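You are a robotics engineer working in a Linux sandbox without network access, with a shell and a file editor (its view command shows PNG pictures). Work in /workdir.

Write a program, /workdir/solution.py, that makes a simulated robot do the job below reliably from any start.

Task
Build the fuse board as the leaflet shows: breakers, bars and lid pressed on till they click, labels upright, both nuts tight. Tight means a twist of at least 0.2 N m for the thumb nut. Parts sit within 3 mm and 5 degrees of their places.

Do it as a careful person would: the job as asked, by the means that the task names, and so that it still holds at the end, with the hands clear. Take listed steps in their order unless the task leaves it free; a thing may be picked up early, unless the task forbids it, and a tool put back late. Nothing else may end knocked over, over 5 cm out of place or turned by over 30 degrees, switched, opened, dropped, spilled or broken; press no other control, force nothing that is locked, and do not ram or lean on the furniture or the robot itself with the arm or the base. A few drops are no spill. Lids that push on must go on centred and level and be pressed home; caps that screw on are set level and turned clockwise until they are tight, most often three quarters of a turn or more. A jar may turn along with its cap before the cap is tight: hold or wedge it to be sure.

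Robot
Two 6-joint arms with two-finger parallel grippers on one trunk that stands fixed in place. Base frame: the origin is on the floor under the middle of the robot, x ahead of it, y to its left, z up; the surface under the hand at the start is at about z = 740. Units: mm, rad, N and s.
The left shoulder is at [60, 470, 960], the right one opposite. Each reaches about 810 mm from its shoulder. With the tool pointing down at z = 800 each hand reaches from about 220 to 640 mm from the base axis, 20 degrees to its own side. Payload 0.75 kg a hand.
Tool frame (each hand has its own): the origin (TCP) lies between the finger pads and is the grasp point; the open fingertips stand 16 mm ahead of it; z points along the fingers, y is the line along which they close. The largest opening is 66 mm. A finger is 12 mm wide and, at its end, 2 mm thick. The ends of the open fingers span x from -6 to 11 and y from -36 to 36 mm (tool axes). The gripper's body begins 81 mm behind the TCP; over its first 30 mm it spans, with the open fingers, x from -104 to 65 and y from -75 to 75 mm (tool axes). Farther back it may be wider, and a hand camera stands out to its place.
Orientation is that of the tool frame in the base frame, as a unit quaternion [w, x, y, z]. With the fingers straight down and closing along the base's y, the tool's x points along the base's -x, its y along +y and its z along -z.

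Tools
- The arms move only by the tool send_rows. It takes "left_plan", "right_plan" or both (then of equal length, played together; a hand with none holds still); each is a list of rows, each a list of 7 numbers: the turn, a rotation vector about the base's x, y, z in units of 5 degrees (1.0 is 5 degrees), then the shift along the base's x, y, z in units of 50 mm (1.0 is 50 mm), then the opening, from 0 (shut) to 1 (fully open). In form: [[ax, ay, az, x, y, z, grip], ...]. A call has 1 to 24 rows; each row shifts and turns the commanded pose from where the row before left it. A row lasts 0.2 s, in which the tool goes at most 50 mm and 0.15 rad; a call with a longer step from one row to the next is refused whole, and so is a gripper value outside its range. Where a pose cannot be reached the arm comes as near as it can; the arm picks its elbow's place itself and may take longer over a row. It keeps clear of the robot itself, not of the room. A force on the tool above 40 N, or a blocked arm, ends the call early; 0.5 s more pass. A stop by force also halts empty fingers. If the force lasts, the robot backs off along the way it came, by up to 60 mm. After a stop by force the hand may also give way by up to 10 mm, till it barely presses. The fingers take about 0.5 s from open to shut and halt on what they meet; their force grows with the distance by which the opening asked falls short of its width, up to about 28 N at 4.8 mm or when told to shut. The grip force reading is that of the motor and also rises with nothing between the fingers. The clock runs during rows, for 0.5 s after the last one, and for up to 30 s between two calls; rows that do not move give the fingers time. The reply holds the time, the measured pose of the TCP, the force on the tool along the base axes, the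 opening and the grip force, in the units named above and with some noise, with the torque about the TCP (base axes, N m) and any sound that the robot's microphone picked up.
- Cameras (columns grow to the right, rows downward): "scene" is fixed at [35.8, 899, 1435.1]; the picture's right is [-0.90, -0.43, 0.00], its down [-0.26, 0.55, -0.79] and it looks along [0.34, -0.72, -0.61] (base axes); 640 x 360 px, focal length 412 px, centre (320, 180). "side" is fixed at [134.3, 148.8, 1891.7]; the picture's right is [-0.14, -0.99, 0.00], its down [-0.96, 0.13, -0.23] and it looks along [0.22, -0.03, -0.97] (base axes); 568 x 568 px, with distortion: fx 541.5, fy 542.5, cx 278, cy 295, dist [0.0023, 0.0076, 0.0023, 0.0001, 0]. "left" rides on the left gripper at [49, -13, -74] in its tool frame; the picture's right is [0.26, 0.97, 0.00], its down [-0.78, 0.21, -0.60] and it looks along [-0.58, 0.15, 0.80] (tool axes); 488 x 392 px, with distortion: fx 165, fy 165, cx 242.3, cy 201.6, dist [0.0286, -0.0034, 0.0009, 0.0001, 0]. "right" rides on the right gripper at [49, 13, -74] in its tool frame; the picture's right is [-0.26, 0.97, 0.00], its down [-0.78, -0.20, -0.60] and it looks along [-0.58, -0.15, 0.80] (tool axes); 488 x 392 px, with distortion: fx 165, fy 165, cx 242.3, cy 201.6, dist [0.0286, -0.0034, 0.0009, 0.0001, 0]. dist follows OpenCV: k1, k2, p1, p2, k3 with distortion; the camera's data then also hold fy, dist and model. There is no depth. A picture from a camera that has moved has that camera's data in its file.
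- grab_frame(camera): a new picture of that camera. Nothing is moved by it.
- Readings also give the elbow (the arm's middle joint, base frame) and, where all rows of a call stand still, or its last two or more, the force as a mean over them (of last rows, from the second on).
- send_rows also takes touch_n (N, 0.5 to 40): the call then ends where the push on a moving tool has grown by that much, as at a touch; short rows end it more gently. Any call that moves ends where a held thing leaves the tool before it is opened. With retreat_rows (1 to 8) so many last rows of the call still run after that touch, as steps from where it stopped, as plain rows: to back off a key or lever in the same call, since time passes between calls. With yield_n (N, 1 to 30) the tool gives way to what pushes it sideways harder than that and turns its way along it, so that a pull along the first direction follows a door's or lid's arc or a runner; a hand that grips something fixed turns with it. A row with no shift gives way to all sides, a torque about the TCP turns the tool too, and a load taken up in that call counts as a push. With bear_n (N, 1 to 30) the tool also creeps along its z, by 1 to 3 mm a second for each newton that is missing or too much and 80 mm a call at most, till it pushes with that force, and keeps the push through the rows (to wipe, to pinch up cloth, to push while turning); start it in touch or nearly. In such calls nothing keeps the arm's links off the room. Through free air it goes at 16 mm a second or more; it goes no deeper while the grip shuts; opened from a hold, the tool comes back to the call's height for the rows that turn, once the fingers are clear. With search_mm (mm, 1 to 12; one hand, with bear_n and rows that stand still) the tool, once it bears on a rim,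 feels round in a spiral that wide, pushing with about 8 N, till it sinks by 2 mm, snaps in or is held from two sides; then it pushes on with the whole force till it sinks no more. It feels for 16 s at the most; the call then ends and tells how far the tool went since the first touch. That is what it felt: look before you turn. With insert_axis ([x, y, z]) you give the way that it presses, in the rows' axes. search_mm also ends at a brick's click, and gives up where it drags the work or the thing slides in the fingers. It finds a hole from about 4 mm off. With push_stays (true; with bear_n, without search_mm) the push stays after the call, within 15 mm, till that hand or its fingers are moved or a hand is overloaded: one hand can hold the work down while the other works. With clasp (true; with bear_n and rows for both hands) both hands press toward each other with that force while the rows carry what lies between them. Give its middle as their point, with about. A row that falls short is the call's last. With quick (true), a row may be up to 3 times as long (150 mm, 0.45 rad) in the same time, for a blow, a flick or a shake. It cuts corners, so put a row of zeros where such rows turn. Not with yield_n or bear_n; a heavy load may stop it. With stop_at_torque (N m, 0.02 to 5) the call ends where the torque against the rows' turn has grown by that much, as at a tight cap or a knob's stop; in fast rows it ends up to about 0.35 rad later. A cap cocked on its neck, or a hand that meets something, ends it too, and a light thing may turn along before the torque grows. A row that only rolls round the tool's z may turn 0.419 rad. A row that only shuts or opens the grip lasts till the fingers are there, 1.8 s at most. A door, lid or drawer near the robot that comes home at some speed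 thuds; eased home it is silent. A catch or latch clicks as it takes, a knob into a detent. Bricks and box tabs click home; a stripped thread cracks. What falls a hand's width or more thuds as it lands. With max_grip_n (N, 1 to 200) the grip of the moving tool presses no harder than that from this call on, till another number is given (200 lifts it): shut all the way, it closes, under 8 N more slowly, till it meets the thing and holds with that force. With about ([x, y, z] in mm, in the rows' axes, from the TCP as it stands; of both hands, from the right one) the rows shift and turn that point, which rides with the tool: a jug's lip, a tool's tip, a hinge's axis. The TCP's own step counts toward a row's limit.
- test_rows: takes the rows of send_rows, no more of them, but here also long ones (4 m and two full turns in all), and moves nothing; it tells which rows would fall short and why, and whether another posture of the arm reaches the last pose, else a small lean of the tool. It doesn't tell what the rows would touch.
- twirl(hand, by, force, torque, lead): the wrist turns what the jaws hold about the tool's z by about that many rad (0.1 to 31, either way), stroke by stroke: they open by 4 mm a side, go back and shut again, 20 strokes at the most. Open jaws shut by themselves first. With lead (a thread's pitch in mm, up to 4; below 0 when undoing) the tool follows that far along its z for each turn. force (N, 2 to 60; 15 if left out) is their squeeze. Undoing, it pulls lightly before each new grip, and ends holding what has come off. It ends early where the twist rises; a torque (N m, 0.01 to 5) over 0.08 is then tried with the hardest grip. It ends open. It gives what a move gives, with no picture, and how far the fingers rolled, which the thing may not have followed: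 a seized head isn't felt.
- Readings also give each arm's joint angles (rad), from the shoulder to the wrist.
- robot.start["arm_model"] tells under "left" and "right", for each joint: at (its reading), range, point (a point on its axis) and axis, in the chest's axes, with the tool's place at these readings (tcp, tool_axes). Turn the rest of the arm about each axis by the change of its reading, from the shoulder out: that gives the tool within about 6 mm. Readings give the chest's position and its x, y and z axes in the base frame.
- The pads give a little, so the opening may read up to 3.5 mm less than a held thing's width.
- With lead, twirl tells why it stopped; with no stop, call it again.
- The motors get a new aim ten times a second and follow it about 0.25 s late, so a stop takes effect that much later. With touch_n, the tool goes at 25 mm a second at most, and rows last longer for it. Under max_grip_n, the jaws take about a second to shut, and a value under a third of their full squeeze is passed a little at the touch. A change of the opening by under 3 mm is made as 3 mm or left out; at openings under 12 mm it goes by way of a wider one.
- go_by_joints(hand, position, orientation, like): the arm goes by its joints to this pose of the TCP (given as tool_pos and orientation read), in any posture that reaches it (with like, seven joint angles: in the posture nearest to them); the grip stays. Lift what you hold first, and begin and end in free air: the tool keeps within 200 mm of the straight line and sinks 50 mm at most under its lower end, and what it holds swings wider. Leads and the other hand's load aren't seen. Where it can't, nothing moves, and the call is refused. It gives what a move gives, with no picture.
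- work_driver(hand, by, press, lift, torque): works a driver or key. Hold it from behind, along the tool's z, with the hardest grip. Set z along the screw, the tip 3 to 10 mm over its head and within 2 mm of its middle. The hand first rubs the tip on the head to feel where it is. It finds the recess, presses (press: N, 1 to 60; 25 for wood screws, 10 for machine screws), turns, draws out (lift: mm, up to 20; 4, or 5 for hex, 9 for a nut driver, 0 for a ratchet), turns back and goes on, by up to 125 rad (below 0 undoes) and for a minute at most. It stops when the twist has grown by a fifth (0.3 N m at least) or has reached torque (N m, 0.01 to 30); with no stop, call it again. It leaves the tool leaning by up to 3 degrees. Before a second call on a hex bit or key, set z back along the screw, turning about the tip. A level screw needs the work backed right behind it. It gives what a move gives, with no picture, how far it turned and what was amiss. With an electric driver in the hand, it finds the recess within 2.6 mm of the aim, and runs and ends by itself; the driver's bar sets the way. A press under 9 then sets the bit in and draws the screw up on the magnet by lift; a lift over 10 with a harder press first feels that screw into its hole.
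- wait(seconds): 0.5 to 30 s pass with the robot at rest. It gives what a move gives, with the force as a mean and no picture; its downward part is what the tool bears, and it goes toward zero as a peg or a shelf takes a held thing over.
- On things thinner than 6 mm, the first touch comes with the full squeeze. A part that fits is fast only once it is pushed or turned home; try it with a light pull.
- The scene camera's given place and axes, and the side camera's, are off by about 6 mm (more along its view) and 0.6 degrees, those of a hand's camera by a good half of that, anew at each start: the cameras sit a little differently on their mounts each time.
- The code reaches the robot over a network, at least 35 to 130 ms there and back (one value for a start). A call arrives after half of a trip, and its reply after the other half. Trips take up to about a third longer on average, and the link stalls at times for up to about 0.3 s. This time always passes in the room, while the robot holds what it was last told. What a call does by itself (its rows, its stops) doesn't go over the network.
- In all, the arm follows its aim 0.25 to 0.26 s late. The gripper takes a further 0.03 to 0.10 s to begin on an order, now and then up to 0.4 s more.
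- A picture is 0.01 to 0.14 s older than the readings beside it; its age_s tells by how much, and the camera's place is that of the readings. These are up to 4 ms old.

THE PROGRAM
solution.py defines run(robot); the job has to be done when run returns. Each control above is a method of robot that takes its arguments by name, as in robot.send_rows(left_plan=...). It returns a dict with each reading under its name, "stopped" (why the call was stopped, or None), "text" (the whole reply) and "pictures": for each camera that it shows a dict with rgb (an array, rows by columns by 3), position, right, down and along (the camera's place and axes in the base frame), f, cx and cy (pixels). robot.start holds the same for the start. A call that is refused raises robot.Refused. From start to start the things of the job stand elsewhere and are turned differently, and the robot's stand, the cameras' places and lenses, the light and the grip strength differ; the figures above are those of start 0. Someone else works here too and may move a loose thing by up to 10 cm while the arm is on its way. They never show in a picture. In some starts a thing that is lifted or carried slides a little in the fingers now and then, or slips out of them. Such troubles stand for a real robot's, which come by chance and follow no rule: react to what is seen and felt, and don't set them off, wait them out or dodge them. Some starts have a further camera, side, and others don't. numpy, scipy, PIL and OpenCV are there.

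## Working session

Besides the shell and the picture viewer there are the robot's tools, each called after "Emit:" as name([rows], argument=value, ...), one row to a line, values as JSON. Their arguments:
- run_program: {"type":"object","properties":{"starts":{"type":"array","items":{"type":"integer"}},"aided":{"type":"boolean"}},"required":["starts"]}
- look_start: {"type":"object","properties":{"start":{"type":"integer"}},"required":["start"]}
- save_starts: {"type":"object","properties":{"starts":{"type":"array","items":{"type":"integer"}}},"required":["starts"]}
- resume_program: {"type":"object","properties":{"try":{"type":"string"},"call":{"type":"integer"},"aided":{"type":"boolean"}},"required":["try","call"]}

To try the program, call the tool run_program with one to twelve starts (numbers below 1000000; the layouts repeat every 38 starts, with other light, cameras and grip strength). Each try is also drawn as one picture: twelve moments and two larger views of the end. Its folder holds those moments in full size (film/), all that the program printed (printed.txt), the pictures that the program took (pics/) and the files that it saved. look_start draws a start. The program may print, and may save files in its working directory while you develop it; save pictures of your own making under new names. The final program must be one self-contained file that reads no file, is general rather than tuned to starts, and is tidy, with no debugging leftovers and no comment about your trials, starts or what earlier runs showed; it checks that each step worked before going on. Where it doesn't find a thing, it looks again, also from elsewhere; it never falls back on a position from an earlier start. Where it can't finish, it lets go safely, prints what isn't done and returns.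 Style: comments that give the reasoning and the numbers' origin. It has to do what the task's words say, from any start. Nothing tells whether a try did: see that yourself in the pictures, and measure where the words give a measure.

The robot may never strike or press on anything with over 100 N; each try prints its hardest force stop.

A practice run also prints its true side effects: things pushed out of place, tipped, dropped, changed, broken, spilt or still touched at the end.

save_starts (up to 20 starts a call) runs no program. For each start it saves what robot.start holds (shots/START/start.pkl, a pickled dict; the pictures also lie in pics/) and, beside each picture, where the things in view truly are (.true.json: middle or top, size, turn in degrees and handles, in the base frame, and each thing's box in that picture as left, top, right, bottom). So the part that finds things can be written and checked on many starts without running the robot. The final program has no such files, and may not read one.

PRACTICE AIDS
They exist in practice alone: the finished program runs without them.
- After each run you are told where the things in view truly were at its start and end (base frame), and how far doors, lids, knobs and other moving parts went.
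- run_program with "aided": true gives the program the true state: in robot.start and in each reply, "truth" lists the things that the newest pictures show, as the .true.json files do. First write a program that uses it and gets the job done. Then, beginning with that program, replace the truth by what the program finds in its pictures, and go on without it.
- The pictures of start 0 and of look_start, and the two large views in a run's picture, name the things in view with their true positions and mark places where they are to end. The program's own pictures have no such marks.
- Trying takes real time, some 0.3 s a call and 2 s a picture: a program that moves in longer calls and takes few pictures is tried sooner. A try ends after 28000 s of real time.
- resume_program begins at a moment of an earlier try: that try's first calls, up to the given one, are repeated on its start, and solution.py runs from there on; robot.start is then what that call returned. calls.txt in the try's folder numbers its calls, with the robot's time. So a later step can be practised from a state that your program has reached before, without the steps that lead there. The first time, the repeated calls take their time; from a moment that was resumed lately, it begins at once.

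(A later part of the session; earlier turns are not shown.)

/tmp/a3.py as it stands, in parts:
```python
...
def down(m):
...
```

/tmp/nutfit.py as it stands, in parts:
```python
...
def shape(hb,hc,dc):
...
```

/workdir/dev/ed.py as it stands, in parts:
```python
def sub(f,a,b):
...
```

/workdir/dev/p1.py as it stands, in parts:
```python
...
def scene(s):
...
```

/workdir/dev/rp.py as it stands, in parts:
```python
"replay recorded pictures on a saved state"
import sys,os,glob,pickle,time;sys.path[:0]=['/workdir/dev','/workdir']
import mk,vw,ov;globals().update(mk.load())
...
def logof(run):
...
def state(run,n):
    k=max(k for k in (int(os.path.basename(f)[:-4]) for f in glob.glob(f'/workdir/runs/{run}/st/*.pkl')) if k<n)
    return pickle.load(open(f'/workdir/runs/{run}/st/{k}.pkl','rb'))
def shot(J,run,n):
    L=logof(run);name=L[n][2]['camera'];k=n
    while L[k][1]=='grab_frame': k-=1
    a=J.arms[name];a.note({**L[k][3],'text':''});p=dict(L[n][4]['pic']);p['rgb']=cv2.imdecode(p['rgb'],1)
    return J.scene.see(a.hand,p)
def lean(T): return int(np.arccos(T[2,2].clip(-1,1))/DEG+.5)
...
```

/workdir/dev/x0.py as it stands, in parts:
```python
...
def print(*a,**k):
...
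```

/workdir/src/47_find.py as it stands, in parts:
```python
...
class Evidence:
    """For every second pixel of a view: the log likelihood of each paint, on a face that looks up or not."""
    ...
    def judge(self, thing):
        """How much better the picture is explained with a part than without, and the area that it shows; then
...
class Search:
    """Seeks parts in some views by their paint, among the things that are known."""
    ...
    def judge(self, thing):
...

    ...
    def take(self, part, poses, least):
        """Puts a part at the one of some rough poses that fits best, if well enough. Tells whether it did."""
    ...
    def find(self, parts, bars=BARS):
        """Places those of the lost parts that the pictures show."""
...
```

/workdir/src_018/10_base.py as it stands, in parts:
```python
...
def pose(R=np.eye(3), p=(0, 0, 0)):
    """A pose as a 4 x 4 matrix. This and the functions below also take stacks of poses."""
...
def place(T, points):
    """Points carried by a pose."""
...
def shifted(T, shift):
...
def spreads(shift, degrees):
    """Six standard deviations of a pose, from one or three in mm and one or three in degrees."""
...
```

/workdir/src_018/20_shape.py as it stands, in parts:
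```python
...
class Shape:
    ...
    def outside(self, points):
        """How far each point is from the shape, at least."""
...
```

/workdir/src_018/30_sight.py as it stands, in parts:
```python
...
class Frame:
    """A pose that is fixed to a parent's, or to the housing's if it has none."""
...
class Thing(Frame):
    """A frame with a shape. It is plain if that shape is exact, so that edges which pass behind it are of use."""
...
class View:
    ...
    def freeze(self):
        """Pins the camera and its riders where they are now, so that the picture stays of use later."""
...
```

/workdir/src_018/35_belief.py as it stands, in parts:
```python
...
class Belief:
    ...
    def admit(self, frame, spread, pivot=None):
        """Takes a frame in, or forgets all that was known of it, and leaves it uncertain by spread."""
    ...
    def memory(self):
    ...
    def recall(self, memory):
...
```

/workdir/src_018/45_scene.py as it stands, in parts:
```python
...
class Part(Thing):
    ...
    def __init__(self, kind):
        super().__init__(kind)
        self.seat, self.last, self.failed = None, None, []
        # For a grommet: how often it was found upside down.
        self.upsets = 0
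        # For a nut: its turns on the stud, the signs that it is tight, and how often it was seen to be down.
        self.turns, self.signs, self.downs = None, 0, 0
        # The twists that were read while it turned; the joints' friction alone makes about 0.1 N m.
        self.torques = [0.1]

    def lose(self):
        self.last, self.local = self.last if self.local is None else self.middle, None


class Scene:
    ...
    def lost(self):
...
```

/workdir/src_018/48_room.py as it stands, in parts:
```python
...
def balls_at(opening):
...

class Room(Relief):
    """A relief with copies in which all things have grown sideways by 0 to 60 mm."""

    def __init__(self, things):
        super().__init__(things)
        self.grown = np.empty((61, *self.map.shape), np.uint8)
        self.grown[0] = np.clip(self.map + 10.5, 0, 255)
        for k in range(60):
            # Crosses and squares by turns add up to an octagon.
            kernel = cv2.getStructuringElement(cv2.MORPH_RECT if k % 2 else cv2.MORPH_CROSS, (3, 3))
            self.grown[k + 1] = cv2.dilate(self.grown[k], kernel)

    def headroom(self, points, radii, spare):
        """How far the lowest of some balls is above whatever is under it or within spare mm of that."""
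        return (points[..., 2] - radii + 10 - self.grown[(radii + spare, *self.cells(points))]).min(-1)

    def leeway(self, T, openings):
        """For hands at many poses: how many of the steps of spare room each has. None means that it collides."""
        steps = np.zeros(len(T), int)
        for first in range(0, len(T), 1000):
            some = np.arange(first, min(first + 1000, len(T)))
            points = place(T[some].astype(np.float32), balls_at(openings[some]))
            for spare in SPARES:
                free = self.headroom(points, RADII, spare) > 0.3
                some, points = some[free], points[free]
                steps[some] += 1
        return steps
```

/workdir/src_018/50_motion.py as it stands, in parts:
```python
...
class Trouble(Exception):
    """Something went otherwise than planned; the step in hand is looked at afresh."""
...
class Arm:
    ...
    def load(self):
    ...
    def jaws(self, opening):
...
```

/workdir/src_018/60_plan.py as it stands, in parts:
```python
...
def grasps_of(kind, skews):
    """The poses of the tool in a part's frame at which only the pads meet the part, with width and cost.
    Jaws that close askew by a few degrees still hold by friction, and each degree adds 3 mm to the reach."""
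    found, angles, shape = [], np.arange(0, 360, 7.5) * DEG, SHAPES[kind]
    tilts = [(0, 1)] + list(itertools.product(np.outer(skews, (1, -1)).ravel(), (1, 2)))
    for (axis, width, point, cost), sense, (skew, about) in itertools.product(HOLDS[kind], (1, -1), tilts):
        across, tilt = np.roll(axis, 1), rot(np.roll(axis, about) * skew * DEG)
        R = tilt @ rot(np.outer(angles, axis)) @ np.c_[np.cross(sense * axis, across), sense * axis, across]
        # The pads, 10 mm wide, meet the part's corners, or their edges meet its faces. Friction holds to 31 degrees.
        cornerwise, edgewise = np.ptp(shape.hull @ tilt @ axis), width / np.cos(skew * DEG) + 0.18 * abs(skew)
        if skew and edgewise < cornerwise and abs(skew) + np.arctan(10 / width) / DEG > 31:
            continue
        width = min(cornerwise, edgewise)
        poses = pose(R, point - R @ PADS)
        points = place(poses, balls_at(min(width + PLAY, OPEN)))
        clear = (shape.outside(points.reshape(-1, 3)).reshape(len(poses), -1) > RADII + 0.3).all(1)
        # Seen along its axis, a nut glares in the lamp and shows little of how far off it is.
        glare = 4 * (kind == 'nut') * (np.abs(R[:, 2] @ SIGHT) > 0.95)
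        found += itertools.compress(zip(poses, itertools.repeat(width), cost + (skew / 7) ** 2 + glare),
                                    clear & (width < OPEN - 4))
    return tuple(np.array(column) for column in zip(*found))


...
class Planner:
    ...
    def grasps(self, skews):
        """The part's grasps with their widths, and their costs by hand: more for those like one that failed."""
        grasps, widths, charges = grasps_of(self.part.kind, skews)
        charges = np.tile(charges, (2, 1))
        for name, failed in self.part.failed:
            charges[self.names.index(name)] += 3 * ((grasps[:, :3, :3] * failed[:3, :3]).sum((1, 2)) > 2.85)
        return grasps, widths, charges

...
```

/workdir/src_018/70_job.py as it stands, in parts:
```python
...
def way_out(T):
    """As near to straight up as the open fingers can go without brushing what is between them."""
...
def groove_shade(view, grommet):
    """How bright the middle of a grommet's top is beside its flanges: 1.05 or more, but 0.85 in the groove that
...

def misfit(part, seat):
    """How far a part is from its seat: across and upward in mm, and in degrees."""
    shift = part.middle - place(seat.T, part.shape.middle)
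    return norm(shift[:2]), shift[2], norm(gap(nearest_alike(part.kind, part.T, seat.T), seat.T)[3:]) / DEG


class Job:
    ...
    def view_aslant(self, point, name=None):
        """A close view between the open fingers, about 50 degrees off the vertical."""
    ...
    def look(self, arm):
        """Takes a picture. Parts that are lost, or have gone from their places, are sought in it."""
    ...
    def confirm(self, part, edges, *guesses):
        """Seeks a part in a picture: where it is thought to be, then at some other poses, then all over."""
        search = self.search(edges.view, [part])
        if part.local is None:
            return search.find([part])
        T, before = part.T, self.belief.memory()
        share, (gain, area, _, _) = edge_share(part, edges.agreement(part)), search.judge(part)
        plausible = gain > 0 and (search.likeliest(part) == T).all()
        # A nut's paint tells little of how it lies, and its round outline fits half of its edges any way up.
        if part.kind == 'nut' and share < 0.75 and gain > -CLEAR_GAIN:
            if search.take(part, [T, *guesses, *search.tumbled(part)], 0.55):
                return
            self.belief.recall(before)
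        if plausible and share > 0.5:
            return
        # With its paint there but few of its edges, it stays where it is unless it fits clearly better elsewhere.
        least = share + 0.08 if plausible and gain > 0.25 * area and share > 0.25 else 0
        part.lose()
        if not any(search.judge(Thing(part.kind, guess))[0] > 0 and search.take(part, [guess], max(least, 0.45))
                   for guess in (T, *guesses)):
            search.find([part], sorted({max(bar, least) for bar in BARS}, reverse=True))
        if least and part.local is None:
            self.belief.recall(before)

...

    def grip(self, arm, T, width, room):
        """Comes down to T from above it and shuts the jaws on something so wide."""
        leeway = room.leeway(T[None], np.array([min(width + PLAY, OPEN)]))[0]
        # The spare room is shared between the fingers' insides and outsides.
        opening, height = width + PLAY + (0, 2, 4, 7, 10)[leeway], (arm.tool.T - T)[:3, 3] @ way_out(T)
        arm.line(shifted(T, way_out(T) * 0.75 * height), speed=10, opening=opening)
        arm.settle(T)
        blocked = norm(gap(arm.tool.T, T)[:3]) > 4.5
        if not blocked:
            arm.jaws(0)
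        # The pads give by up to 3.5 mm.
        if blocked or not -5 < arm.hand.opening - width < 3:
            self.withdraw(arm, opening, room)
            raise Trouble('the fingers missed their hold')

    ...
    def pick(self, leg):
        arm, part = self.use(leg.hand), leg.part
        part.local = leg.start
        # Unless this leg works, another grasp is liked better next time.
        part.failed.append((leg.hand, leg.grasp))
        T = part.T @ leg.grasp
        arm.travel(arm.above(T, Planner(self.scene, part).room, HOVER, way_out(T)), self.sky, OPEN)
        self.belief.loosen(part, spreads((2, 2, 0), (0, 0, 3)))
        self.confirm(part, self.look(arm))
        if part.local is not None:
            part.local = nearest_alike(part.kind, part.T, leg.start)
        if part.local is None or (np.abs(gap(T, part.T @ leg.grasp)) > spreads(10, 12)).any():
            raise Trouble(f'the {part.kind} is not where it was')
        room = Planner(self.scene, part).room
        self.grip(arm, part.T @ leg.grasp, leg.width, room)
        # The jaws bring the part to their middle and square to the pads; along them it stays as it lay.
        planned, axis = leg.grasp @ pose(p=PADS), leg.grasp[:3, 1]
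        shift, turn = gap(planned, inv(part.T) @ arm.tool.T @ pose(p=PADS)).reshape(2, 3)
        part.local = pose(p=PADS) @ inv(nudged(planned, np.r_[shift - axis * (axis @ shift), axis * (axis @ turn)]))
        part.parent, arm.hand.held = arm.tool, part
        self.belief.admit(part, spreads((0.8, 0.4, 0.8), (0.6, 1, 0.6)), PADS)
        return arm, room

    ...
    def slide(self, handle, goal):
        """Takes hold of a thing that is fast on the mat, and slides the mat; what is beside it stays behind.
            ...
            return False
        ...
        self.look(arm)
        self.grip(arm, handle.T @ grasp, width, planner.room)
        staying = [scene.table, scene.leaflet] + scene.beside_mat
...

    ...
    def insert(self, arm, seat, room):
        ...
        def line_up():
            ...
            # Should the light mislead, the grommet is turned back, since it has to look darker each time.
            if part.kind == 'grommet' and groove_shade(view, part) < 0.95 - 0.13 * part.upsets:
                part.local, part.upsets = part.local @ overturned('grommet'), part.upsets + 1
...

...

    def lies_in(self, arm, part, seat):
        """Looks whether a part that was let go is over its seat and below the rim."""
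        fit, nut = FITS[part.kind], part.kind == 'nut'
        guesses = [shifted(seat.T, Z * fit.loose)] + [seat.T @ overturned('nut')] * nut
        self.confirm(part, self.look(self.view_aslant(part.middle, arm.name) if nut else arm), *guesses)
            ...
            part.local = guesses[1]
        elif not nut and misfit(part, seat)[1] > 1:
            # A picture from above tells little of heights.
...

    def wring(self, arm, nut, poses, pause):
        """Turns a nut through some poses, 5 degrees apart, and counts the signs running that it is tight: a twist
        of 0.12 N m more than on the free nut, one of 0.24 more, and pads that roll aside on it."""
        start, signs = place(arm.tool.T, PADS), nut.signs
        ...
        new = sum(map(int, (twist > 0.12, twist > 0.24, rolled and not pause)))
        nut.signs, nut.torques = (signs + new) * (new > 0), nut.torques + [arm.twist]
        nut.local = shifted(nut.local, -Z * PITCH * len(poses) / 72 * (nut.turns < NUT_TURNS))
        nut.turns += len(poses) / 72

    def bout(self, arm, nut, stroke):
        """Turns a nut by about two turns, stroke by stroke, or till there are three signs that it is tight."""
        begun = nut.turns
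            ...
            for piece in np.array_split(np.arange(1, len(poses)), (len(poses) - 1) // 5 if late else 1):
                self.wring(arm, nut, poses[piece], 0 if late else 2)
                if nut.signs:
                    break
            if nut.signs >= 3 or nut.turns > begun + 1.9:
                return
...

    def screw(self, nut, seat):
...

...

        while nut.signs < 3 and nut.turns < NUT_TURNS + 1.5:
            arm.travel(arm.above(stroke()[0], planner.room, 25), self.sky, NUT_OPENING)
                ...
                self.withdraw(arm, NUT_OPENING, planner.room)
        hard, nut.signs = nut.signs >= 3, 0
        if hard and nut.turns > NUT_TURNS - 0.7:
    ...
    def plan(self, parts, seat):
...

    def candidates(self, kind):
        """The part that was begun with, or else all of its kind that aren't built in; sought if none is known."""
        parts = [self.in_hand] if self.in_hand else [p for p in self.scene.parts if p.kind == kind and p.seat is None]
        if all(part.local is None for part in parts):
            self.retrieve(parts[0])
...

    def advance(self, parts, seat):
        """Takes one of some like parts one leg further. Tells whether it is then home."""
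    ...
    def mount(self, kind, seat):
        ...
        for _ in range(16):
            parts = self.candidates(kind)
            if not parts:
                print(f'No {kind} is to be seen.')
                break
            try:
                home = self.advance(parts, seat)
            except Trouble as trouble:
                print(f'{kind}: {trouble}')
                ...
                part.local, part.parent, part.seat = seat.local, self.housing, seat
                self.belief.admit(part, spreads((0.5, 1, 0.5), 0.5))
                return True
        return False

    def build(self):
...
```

```bash
cd /workdir; cat > /tmp/e1.py <<'EOF'
import sys;sys.path[:0]=['/workdir/dev']
from ed import *
# grommet
sub('70_job',"groove_shade(view, part) < 0.95 - 0.13 * part.upsets","groove_shade(view, part) < 0.99 - 0.15 * part.upsets")
sub('45_scene',"""        self.last, self.local = self.last if self.local is None else self.middle, None
""","""        self.last, self.local, self.upsets = self.last if self.local is None else self.middle, None, 0
""")
sub('45_scene',"# For a grommet: how often it was found upside down.","# For a grommet: how often it was found upside down since it was last lost.")
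# seat check
sub('70_job','''    def lies_in(self, arm, part, seat):
        """Looks whether a part that was let go is over its seat and below the rim."""
        fit, nut = FITS[part.kind], part.kind == 'nut'
''','''    def look_into(self, part, seat):
        """Looks aslant whether a part that is missed is in its seat after all: from above, its top may glare."""
        view = self.look(self.view_aslant(place(seat.T, part.shape.middle))).view
        search, before = self.search(view, [part]), self.belief.memory()
        T = shifted(seat.T, Z * FITS[part.kind].loose)
        gain, area, _, _ = search.judge(Thing(part.kind, T))
        if gain < max(0.25 * area, CLEAR_GAIN) or not search.take(part, [T], 0.5):
            self.belief.recall(before)

    def lies_in(self, arm, part, seat):
        """Looks whether a part that was let go is over its seat and below the rim."""
        fit, nut, left_at = FITS[part.kind], part.kind == 'nut', misfit(part, seat)[1]
''')
sub('70_job','''        if part.local is None:
            raise Trouble(f'the {part.kind} is not to be seen at its seat')
''','''        if part.local is None or misfit(part, seat)[0] > 10:
            self.look_into(part, seat)
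        if part.local is None:
            raise Trouble(f'the {part.kind} is not to be seen at its seat')
''')
sub('70_job',"elif not nut and misfit(part, seat)[1] > 1:","elif not nut and max(left_at, misfit(part, seat)[1]) > 1:")
sub('70_job','''    def candidates(self, kind):
        """The part that was begun with, or else all of its kind that aren't built in; sought if none is known."""
        parts = [self.in_hand] if self.in_hand else [p for p in self.scene.parts if p.kind == kind and p.seat is None]
''','''    def candidates(self, kind, seat):
        """The part that was begun with, or else all of its kind that aren't built in; sought if none is known."""
        parts = [self.in_hand] if self.in_hand else [p for p in self.scene.parts if p.kind == kind and p.seat is None]
        if self.chances and parts[0].local is None:
            # It may have dropped into its seat.
            self.look_into(parts[0], seat)
''')
sub('70_job','''            parts = self.candidates(kind)
            if not parts:
                print(f'No {kind} is to be seen.')
                break
            try:
                home = self.advance(parts, seat)
''','''            try:
                parts = self.candidates(kind, seat)
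                if not parts:
                    print(f'No {kind} is to be seen.')
                    break
                home = self.advance(parts, seat)
''')
# grip
sub('70_job','''    def grip(self, arm, T, width, room):
        """Comes down to T from above it and shuts the jaws on something so wide."""
        leeway = room.leeway(T[None], np.array([min(width + PLAY, OPEN)]))[0]
        # The spare room is shared between the fingers' insides and outsides.
        opening, height = width + PLAY + (0, 2, 4, 7, 10)[leeway], (arm.tool.T - T)[:3, 3] @ way_out(T)
''','''    def grip(self, arm, thing, grasp, width, room):
        """Comes down from above to a grasp on a thing, which is so wide there, and shuts the jaws."""
        T = thing.T @ grasp
        # The spare room is shared between the fingers' insides and outsides, where the thing's own teeth may be.
        extras = (0, 2, 4, 7, 10)[:1 + room.leeway(T[None], np.array([min(width + PLAY, OPEN)]))[0]]
        extra = max(e for e in extras if not e or clear_of(thing.shape, grasp[None], width + PLAY + 2 * e)[0])
        opening, height = width + PLAY + extra, (arm.tool.T - T)[:3, 3] @ way_out(T)
''')
sub('70_job',"self.grip(arm, part.T @ leg.grasp, leg.width, room)","self.grip(arm, part, leg.grasp, leg.width, room)")
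sub('70_job',"self.grip(arm, handle.T @ grasp, width, planner.room)","self.grip(arm, handle, grasp, width, planner.room)")
sub('60_plan','''        points = place(poses, balls_at(min(width + PLAY, OPEN)))
        clear = (shape.outside(points.reshape(-1, 3)).reshape(len(poses), -1) > RADII + 0.3).all(1)
''','')
sub('60_plan',"clear & (width < OPEN - 4))","clear_of(shape, poses, width + PLAY) & (width < OPEN - 4))")
sub('48_room','''class Room(Relief):''','''def clear_of(shape, poses, opening):
    """For hands at some poses in a shape's frame: whether they keep clear of it."""
    points = place(poses, balls_at(min(opening, OPEN)))
    return (shape.outside(points.reshape(-1, 3)).reshape(len(poses), -1) > RADII + 0.3).all(1)


class Room(Relief):''')
sub('60_plan','''        for name, failed in self.part.failed:
            charges[self.names.index(name)] += 3 * ((grasps[:, :3, :3] * failed[:3, :3]).sum((1, 2)) > 2.85)
''','''        for count, (name, failed) in enumerate(self.part.failed):
            charges[self.names.index(name)] += 3 * ((grasps[:, :3, :3] * failed[:3, :3]).sum((1, 2)) > 2.85)
            # From the third failure on, the line along which the jaws closed is blamed as well.
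            charges += 6 * (count > 1) * (np.abs(grasps[:, :3, 1] @ failed[:3, 1]) > 0.85)
''')
# nuts
sub('70_job','''def misfit(part, seat):''','''def goes_hard(nut):
    """Three signs will do once a nut has had its turns. Before that, the joints' friction may feign some."""
    return nut.signs >= (3 if nut.turns > NUT_TURNS + 0.12 else 15)


def misfit(part, seat):''')
sub('70_job','''of 0.12 N m more than on the free nut, one of 0.24 more, and pads that roll aside on it."""''','''of 0.12 N m more than on the free nut, one of 0.24 more, and pads that roll aside on it. Returns the new ones."""''')
sub('70_job','''        nut.signs, nut.torques = (signs + new) * (new > 0), nut.torques + [arm.twist]
''','''        # Near the end, a turn without a sign only shows that the pads have slipped.
        nut.signs = signs + new if new or signs > 1 and nut.turns > NUT_TURNS - 0.2 else 0
        nut.torques.append(arm.twist)
''')
sub('70_job','''        nut.turns += len(poses) / 72

''','''        nut.turns += len(poses) / 72
        return new

''')
sub('70_job','''or till there are three signs that it is tight."""''','''or till it goes hard."""''')
sub('70_job','''                self.wring(arm, nut, poses[piece], 0 if late else 2)
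                if nut.signs:
                    break
            if nut.signs >= 3 or nut.turns > begun + 1.9:''','''                if self.wring(arm, nut, poses[piece], 0 if late else 2):
                    break
            if goes_hard(nut) or nut.turns > begun + 1.9:''')
sub('70_job',"while nut.signs < 3 and nut.turns < NUT_TURNS + 1.5:","while not goes_hard(nut) and nut.turns < NUT_TURNS + 1.5:")
sub('70_job',"hard, nut.signs = nut.signs >= 3, 0","hard, nut.signs = goes_hard(nut), 0")
sub('70_job','''                self.belief.admit(part, spreads((0.5, 1, 0.5), 0.5))
                return True
''','''                self.belief.admit(part, spreads((0.5, 1, 0.5), 0.5))
                print(f'The {kind} {part.report(self.clicked)}.')
                return True
''')
sub('45_scene','''    def lose(self):''','''    def report(self, clicked):
        if self.turns is None:
            return 'has clicked in' if clicked else 'is seen in its seat'
        return f'is down after {self.turns:.1f} turns, twisted by {max(self.torques) - np.median(self.torques):.2f} N m'

    def lose(self):''')
EOF
./py /tmp/e1.py; cat dev/mk.py; sed -n 1,118p src/20_shape.py | sed -n 1,75p
```

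```text
import glob,sys,types
def source(upto='99'):
    return ''.join(open(f).read() for f in sorted(glob.glob('/workdir/src/*.py')) if f.split('/')[-1][:2]<=upto)
def load(upto='99'):
    import types;m=types.ModuleType("sol");sys.modules["sol"]=m;g=m.__dict__
    for f in sorted(glob.glob('/workdir/src/*.py')):
        if f.split('/')[-1][:2]<=upto: exec(compile(open(f).read(),f,'exec'),g)
    return {k:v for k,v in g.items() if not k.startswith("__")}


# ---------------------------------------------------------------- shapes

# Colours (RGB) of faces that look up, in a picture whose colour cast has been taken out.
PAINT = {
    'none': (120, 120, 120), 'mat': (77, 107, 93), 'wood': (175, 145, 108), 'white': (205, 206, 208),
    'black': (42, 42, 41), 'red': (188, 60, 55), 'yellow': (235, 210, 68), 'orange': (208, 124, 58),
    'blue': (68, 108, 190), 'green': (72, 155, 92), 'grey': (140, 147, 157), 'copper': (180, 115, 66),
    'brass': (170, 136, 42), 'steel': (160, 162, 165), 'smoke': (81, 94, 84), 'hole': (14, 14, 14),
    'mirror': (130, 130, 60),
}
COLOUR = {name: k for k, name in enumerate(PAINT)}
RGB = np.array(list(PAINT.values()), np.float32)
# Metal shows from dull to glaring, as it happens to face the lamp: so many times as bright as its paint.
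GLEAMS = np.where(np.isin(list(PAINT), ('brass', 'copper'))[:, None], (1, 0.55, 1.3, 1.65), 1)
MOST_FACES = 14


def box(xs, ys, zs, colour, solid=True):
    """A box by its spans; a lone number is a width about zero. What isn't solid is only print on a face."""
    spans = [(-s / 2, s / 2) if np.isscalar(s) else s for s in (xs, ys, zs)]
    return np.array(list(itertools.product(*spans)), float), colour, solid


def rod(a, b, across, span, colour, axis=2, solid=True):
    """A cylinder along an axis as a prism of 12 sides, whose flats and corners miss the circle alike."""
    angle = np.arange(12) * np.pi / 6
    ring = np.c_[np.cos(angle), np.sin(angle)] * across / 2 * 1.017 + (a, b)
    return np.vstack([np.insert(ring, axis, end, 1) for end in span]), colour, solid


class Shape:
    """A union of convex pieces, with points along its edges, which are what is sought in pictures."""

    def __init__(self, pieces, step=2.5):
        self.corners = [corners for corners, _, _ in pieces]
        self.colour = np.array([COLOUR[colour] for _, colour, _ in pieces])
        self.solid = np.array([solid for _, _, solid in pieces])
        self.step = step
        self.faces = [self.faces_of(corners) for corners in self.corners]
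        self.count = np.array([len(faces) for faces in self.faces])
        self.planes = np.array([np.resize(faces, (MOST_FACES, 4)) for faces in self.faces], np.float32)
        spans = [np.c_[corners.min(0), corners.max(0)] for corners in self.corners]
        self.boxes = np.array([list(itertools.product(*span)) for span in spans])
        everything = np.vstack([c for c, solid in zip(self.corners, self.solid) if solid])
        self.hull = everything[ConvexHull(everything).vertices]
        self.middle = (everything.min(0) + everything.max(0)) / 2
        self.radius = norm(self.hull - self.middle, axis=1).max()
        self.sample_edges()
        self.sample_faces()
        self.skin = np.vstack([self.hull, self.points[::max(1, len(self.points) // 90)]])

    @staticmethod
    def faces_of(corners):
        planes = ConvexHull(corners).equations
        return planes[np.unique(planes.round(4) + 0.0, axis=0, return_index=True)[1]]

    def heights(self, points):
        """How far each point lies outside each piece, by its nearest face; below zero it is inside."""
        flat = self.planes.reshape(-1, 4)
        return (points @ flat[:, :3].T + flat[:, 3]).reshape(-1, *self.planes.shape[:2]).max(2)

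    def outside(self, points):
        """How far each point is from the shape, at least."""
        return self.heights(points)[:, self.solid].min(1)

    def colour_at(self, points):
        """Colour of the last piece that holds each point, or -1."""
        inside = self.heights(points) < 0
        last = inside.shape[1] - 1 - inside[:, ::-1].argmax(1)
        return np.where(inside.any(1), self.colour[last], -1)

    def sample_edges(self):
        rows, first = [], 0
```

```bash
cd /workdir; cat > /tmp/t1.py <<'EOF'
import sys;sys.path[:0]=['/workdir/dev']
from rp import *
import collections
for kind in HOLDS:
    G,W,C=grasps_of(kind,())
    out=collections.Counter()
    for g,w in zip(G,W):
        if g[2,2]>-0.5 and kind in('comb','housing'): continue
        e=max(e for e in (0,2,4,7,10) if not e or clear_of(SHAPES[kind],g[None],w+PLAY+2*e)[0])
        out[(round(w),e)]+=1
    print(kind,sorted(out.items()))
# slant views of parts at their seats
for run,n,kind in [('018_start204',238,'grommet'),('018_start204',655,'green'),('018_start204',680,'green'),('018_start200',666,'cover'),('018_start204',840,'nut'),('018_start200',704,'nut'),('018_start206',485,'comb'),('018_start203',569,None),('018_start204',803,'sleeve'),('018_start206',541,'sleeve'),('018_start206',523,'sleeve')]:
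    J=state(run,n);S=J.scene;S.leaflet.shape=SHAPES['leaflet']
    done=len([p for p in S.parts if p.seat is not None]);kind,T=SEATS[done]
    part=[p for p in S.parts if p.kind==kind and p.seat is None][0];part.local=None
    e=shot(J,run,n);seat=Frame(T,S.housing)
    s=J.search(e.view,[part]);T=shifted(seat.T,Z*FITS[kind].loose)
    j=s.judge(Thing(kind,T));sh=s.fit(part,T)
    print(run,n,kind,'view lean',lean(e.view.T),'gain %d/%d'%(j[0],j[1]),'share %.2f'%sh,np.round(misfit(part,seat),1))
    # the next seat, which is empty
    part.parent=S.bench
    for k in (1,2):
        kind2,T2=SEATS[done+k];p2=[p for p in S.parts if p.kind==kind2 and p.seat is None and p is not part][0];mem=S.belief.memory()
        s=J.search(e.view,[p2]);T=shifted(S.housing.T@T2,Z*FITS[kind2].loose);j=s.judge(Thing(kind2,T));sh=s.fit(p2,T);S.belief.recall(mem)
        print('      empty',kind2,'gain %d/%d'%(j[0],j[1]),'share %.2f'%sh)
EOF
./py /tmp/t1.py
```

```text
main [((34, 10), 96), ((44, 10), 144), ((47, 10), 188)]
trip [((34, 10), 96), ((44, 10), 144), ((47, 10), 188)]
orange [((16, 10), 96), ((44, 10), 170), ((47, 10), 220)]
blue [((16, 10), 96), ((44, 10), 170), ((47, 10), 220)]
green [((16, 10), 96), ((44, 10), 170), ((47, 10), 220)]
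blank [((16, 10), 96), ((44, 10), 170), ((47, 10), 220)]
neutral [((14, 10), 288), ((33, 10), 192), ((55, 10), 288)]
earth [((14, 10), 288), ((33, 10), 192), ((55, 10), 288)]
grommet [((13, 10), 192), ((22, 10), 192), ((28, 10), 192)]
sleeve [((16, 10), 576), ((40, 10), 96)]
nut [((17, 10), 96), ((25, 10), 192)]
comb [((7, 2), 16), ((7, 4), 34), ((7, 10), 8), ((10, 10), 54)]
cover [((8, 10), 56)]
lid [((57, 10), 362)]
housing [((17, 7), 18), ((17, 10), 528)]
018_start204 238 grommet view lean 124 gain 884/351 share 0.73 [1.  2.1 0.8]
      empty neutral gain -1022/504 share 0.35
      empty earth gain -1057/609 share 0.62
018_start204 655 green view lean 124 gain 744/2206 share 0.63 [2.6 8.4 6. ]
      empty blank gain -592/1989 share 0.13
      empty comb gain -1919/681 share 0.08
018_start204 680 green view lean 130 gain 509/1159 share 0.67 [2.6 1.1 6.8]
      empty blank gain -318/976 share 0.23
      empty comb gain -708/703 share 0.20
018_start200 666 cover view lean 130 gain 18244/13974 share 0.78 [2.1 3.7 1.5]
      empty nut gain -2166/770 share 0.04
      empty nut gain -315/221 share 0.35
018_start204 840 nut view lean 130 gain 614/297 share 0.73 [1.8 5.  1.7]
      empty nut gain -81/88 share 0.47
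      empty lid gain -2059/2437 share 0.52
018_start200 704 nut view lean 124 gain 587/282 share 0.77 [1.  6.9 1.1]
      empty nut gain 0/0 share 0.00
      empty lid gain -5870/4433 share 0.54
018_start206 485 comb view lean 130 gain 2043/1906 share 0.69 [0.2 2.2 1. ]
      empty sleeve gain -34/50 share 0.20
      empty sleeve gain -2167/654 share 0.14
018_start203 569 green view lean 124 gain 576/760 share 0.65 [0.8 5.7 1.6]
      empty blank gain -774/578 share 0.16
      empty comb gain -4491/3266 share 0.18
018_start204 803 sleeve view lean 165 gain 138/112 share 0.73 [1.5 1.  1.3]
      empty cover gain -16513/13828 share 0.38
      empty nut gain 0/0 share 0.00
018_start206 541 sleeve view lean 166 gain -44/119 share 0.70 [0.5 0.7 0.5]
      empty cover gain -19349/12386 share 0.35
      empty nut gain 0/0 share 0.00
018_start206 523 sleeve view lean 150 gain 169/161 share 0.65 [1.  1.1 1.2]
      empty sleeve gain 0/0 share 0.00
      empty cover gain -16985/11544 share 0.21
```

```bash
cd /workdir; cat > /tmp/t2.py <<'EOF'
import sys;sys.path[:0]=['/workdir/dev']
from rp import *
for s in sys.argv[1:]:
    run='018_start'+s;L=logof(run)
    first=min(int(os.path.basename(f)[:-4]) for f in glob.glob(f'/workdir/runs/{run}/st/*.pkl'))
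    found=pickle.load(open(f'/workdir/runs/{run}/found.pkl','rb'))
    J=state(run,first+1);S=J.scene;S.leaflet.shape=SHAPES['leaflet']
    S.base.local=found[-1][1];S.housing.local=np.eye(4);S.table.local=np.eye(4);S.leaflet.local=pose(p=(165,-25,0))
    for p,(k,T) in zip(S.parts,found): p.local=T;p.parent=S.bench
    ev=[];t=time.time()
    for n in [n for n in sorted(L) if L[n][1]=='grab_frame'][:8]:
        v=shot(J,run,n).view;v.freeze();ev.append(Evidence(v))
    for p in S.parts: p.local=None
    Search(S,ev).find(S.parts)
    bad=[]
    for p in S.parts:
        if p.local is None: bad.append(p.kind+' LOST');continue
        d=min(norm(p.middle-place(T,p.shape.middle)) for k,T in found if k==p.kind and T is not None)
        if d>3 or p.kind=='lid': bad.append('%s %s t%d off %.0f'%(p.kind,p.middle,lean(p.T),d))
    print(run,'%.0fs'%(time.time()-t),bad,flush=True)
    if s=='207':
        lid=[p for p in S.parts if p.kind=='lid'][0]
        for p in S.parts:
            if p is not lid: p.local=None
        leg=J.plan([lid],Frame(SEATS[-1][1],S.housing));print(leg.cost,leg.hand,leg.last,lean(leg.start@leg.grasp))
EOF
(./py /tmp/t2.py 207 200 201 202 > /tmp/a.txt 2>&1 &  ./py /tmp/t2.py 203 204 205 206 > /tmp/b.txt 2>&1; wait); cat /tmp/a.txt /tmp/b.txt
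```

```text
018_start207 14s ['sleeve LOST', 'nut [ -15.1 -428.8    0.7] t0 off 5', 'lid [-235.3  181.    11.7] t13 off 58']
12.973608016967773 left True 134
018_start200 13s ['lid [-184.2  390.8   13. ] t0 off 1']
018_start201 14s ['lid [-167.2  345.9   11.8] t0 off 13']
018_start202 14s ['main [ 133.6 -410.1   15.6] t95 off 5', 'sleeve [-181.2 -221.2   19.6] t0 off 3', 'lid [-167.4  320.1   12.1] t0 off 1']
018_start203 16s ['grommet [ 94.8 177.1  11.2] t0 off 9', 'lid [-216.2  385.    13.1] t1 off 1']
018_start204 18s ['grommet [-246.3  104.6    3.2] t0 off 5', 'lid [-214.6  389.4    9.5] t8 off 7']
018_start205 15s ['comb [-256.5   -1.9    5.1] t89 off 4', 'lid [-166.9  320.3   12. ] t0 off 2']
018_start206 14s ['lid [-167.   319.9   12. ] t0 off 0']
```

```bash
cd /workdir; for s in 201 203 204 207; do grep -A1 -E 'pick lid' runs/018_start$s/out.txt | head -4 | cut -c1-170; grep ' base' runs/018_start$s/out.txt | tr '|' '\n' | grep -E 'base|grommet|sleeve|lid'| tr '\n' '|'; echo; done; grep -A1 'pick grommet' runs/018_start203/out.txt | cut -c1-170
```

```text
 623  pick lid left cost 15 at [-168.1  356.    11.4] tilt 1 w 57 pad [ 0.  0. 14.] lean 36 > 38 to [-1.9  0.8 64.3] True
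 626    look l fixed 0.65 hand [ 0.7 -0.9 -0.8] lid 39/58 moved [ 0.1 -6.3  0. ][ 0.  -0.  -0.6] 
  20 base [-535.     0.6 -753.3] grommet [-238, 291, 10] t29 | grommet [-198, 134, 11] t0 | grommet [-153, -150, 11] t0 | sleeve [-227, -312, 16] t1 | sleeve [-126, -196, 20] t0 | lid [-168, 358, 12] t0|
 983  pick lid left cost 9 at [-214.5  385.8   12.1] tilt 1 w 57 pad [ 0.  0. 14.] lean 15 > 15 to [-1.   1.9 64.4] True
 985    look l fixed 0.51 hand [-0.6  0.3 -0.1] lid 39/52 moved [-1.5  1.5  0. ][0.  0.  0.4] 
--
 985  pick lid left cost 10 at [-213.7  365.9   11. ] tilt 11 w 57 pad [ 0.  0. 14.] lean 14 > 7 to [-1.   1.8 64.4] True
  21 base [-584.3 -145.2 -749.4] grommet [-244, -20, 7] t18 | grommet [-243, -223, 3] t1 | grommet [99, 171, 6] t73 | sleeve [-107, -212, 20] t0 | sleeve [-190, -401, 19] t1 | lid [-216, 386, 13] t2|
 984  pick lid left cost 11 at [-220.6  423.9    4.9] tilt 14 w 57 pad [ 0.  0. 14.] lean 32 > 37 to [-2.4  2.4 65. ] True
 986     sync r [-2.1 -0.6 -3.4]
--
 988  pick lid left cost 10 at [-218.5  398.2   11.6] tilt 10 w 57 pad [ 0.  0. 14.] lean 28 > 22 to [-2.6  1.5 65.1] True
  20 base [-583.2  -47.3 -755.7] grommet [-132, -157, 11] t0 | grommet [-250, -84, -1] t90 | grommet [-242, 103, 6] t8 | sleeve [-201, -254, 20] t0 | sleeve [12, -306, 20] t0 | lid [-210, 394, 6] t10|
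  23 base [-536.4 -100.6 -753.2] grommet [-251, 13, -2] t90 | grommet [-126, 143, 11] t0 | grommet [-184, 9, 11] t0 | sleeve [-229, -86, 20] t0 | sleeve [103, -417, 12] t0 | lid [-218, 127, 25] t92|
  21  pick grommet left cost 0 at [-243.8  -20.1    7.2] tilt 18 w 13 pad [ 0.   0.  13.5] lean 9 > 23 to [-146.1  272.5    0. ] False
  23    look l fixed 0.67 hand [-0.4  0.6 -0.6] grommet 49/60 moved [-0.6  0.8  1.6][-1.3 -1.3 -0.7] 
--
  32  pick grommet right cost 0 at [-243.4 -223.3    2.5] tilt 1 w 28 pad [-2.5  0.  11.2] lean 14 > 15 to [-193.4 -357.8    0. ] False
  35    look r fixed 0.65 hand [ 0.1  1.5 -0.1] grommet 50/63 moved [ 0.2 -0.1  0. ][-1.   0.8 -0.5] 
--
  88  pick grommet left cost 10 at [-146.6  271.5   11.5] tilt 0 w 13 pad [ 0.   0.  13.5] lean 0 > 0 to [-87.9  72.4   6.8] True
  90    look l fixed 0.47 hand [-0.2  0.4 -0.2] grommet 59/80 moved [-0.8  0.2 -0. ][-0.  -0.2 -1.4] 
--
 104  pick grommet right cost 20 at [-193.5 -359.1   11.2] tilt 0 w 13 pad [ 0.   0.  13.5] lean 30 > 30 to [-197.5  -23.4    0. ] False
 107     register 3 True 0.64 [2.4 1.4 0. ][-0.  -0.  -0.2] [0. 0. 0.][ 0. -0.  0.]
--
 118  pick grommet left cost 9 at [-193.5  -16.1   11.2] tilt 0 w 13 pad [ 0.   0.  13.5] lean 0 > 0 to [-87.7   2.7   6.8] True
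 121    look l fixed 0.67 hand [ 0.2  0.6 -0.2] grommet 71/80 moved [0.1 1.  0.1][ 0.   0.4 -0.4] 
--
 143  pick grommet left cost 34 at [ 99.  170.8   6.5] tilt 72 w 30 pad [-2.5  0.  11.2] lean 19 > 8 to [-181.6   13.6    6.3] False
 145    look l fixed 0.68 hand [0.4 0.  0.1] grommet 23/60 moved [ 2.   3.4 -0.3][ 0.9  1.7 -2.8] 
--
 145  pick grommet left cost 11 at [ 93.9 178.2  12.9] tilt 1 w 13 pad [ 0.   0.  13.5] lean 1 > 0 to [-87.1 -67.6   6.8] True
 147    look l fixed 0.70 hand [-0.2 -0.3  0.2] grommet 55/82 moved [ 0.1 -0.2 -0.7][ 0.7 -0.6  0.2] 
```

```bash
cd /workdir; cat solution.py; rm -rf src_019; cp -r src src_019; (cd dev; ONLY="grommet" timeout 200 ../py mock.py 0 0 150 >/dev/null 2>&1; grep '!!' /tmp/mock0/out.txt | head); df -h /workdir | tail -1
```

```text
import sys;sys.path[:0]=['/workdir/dev']
import h
def run(robot): h.main(robot,4300)
  36 !! The grommet is seen in its seat.
  65 !! The grommet is seen in its seat.
  94 !! The grommet is seen in its seat.
  95 !! The fuse board is built.
  95 !! end t 91 wall 44 wait 16 pics 25
/dev/vda        252G   10G   72G  13% /
```

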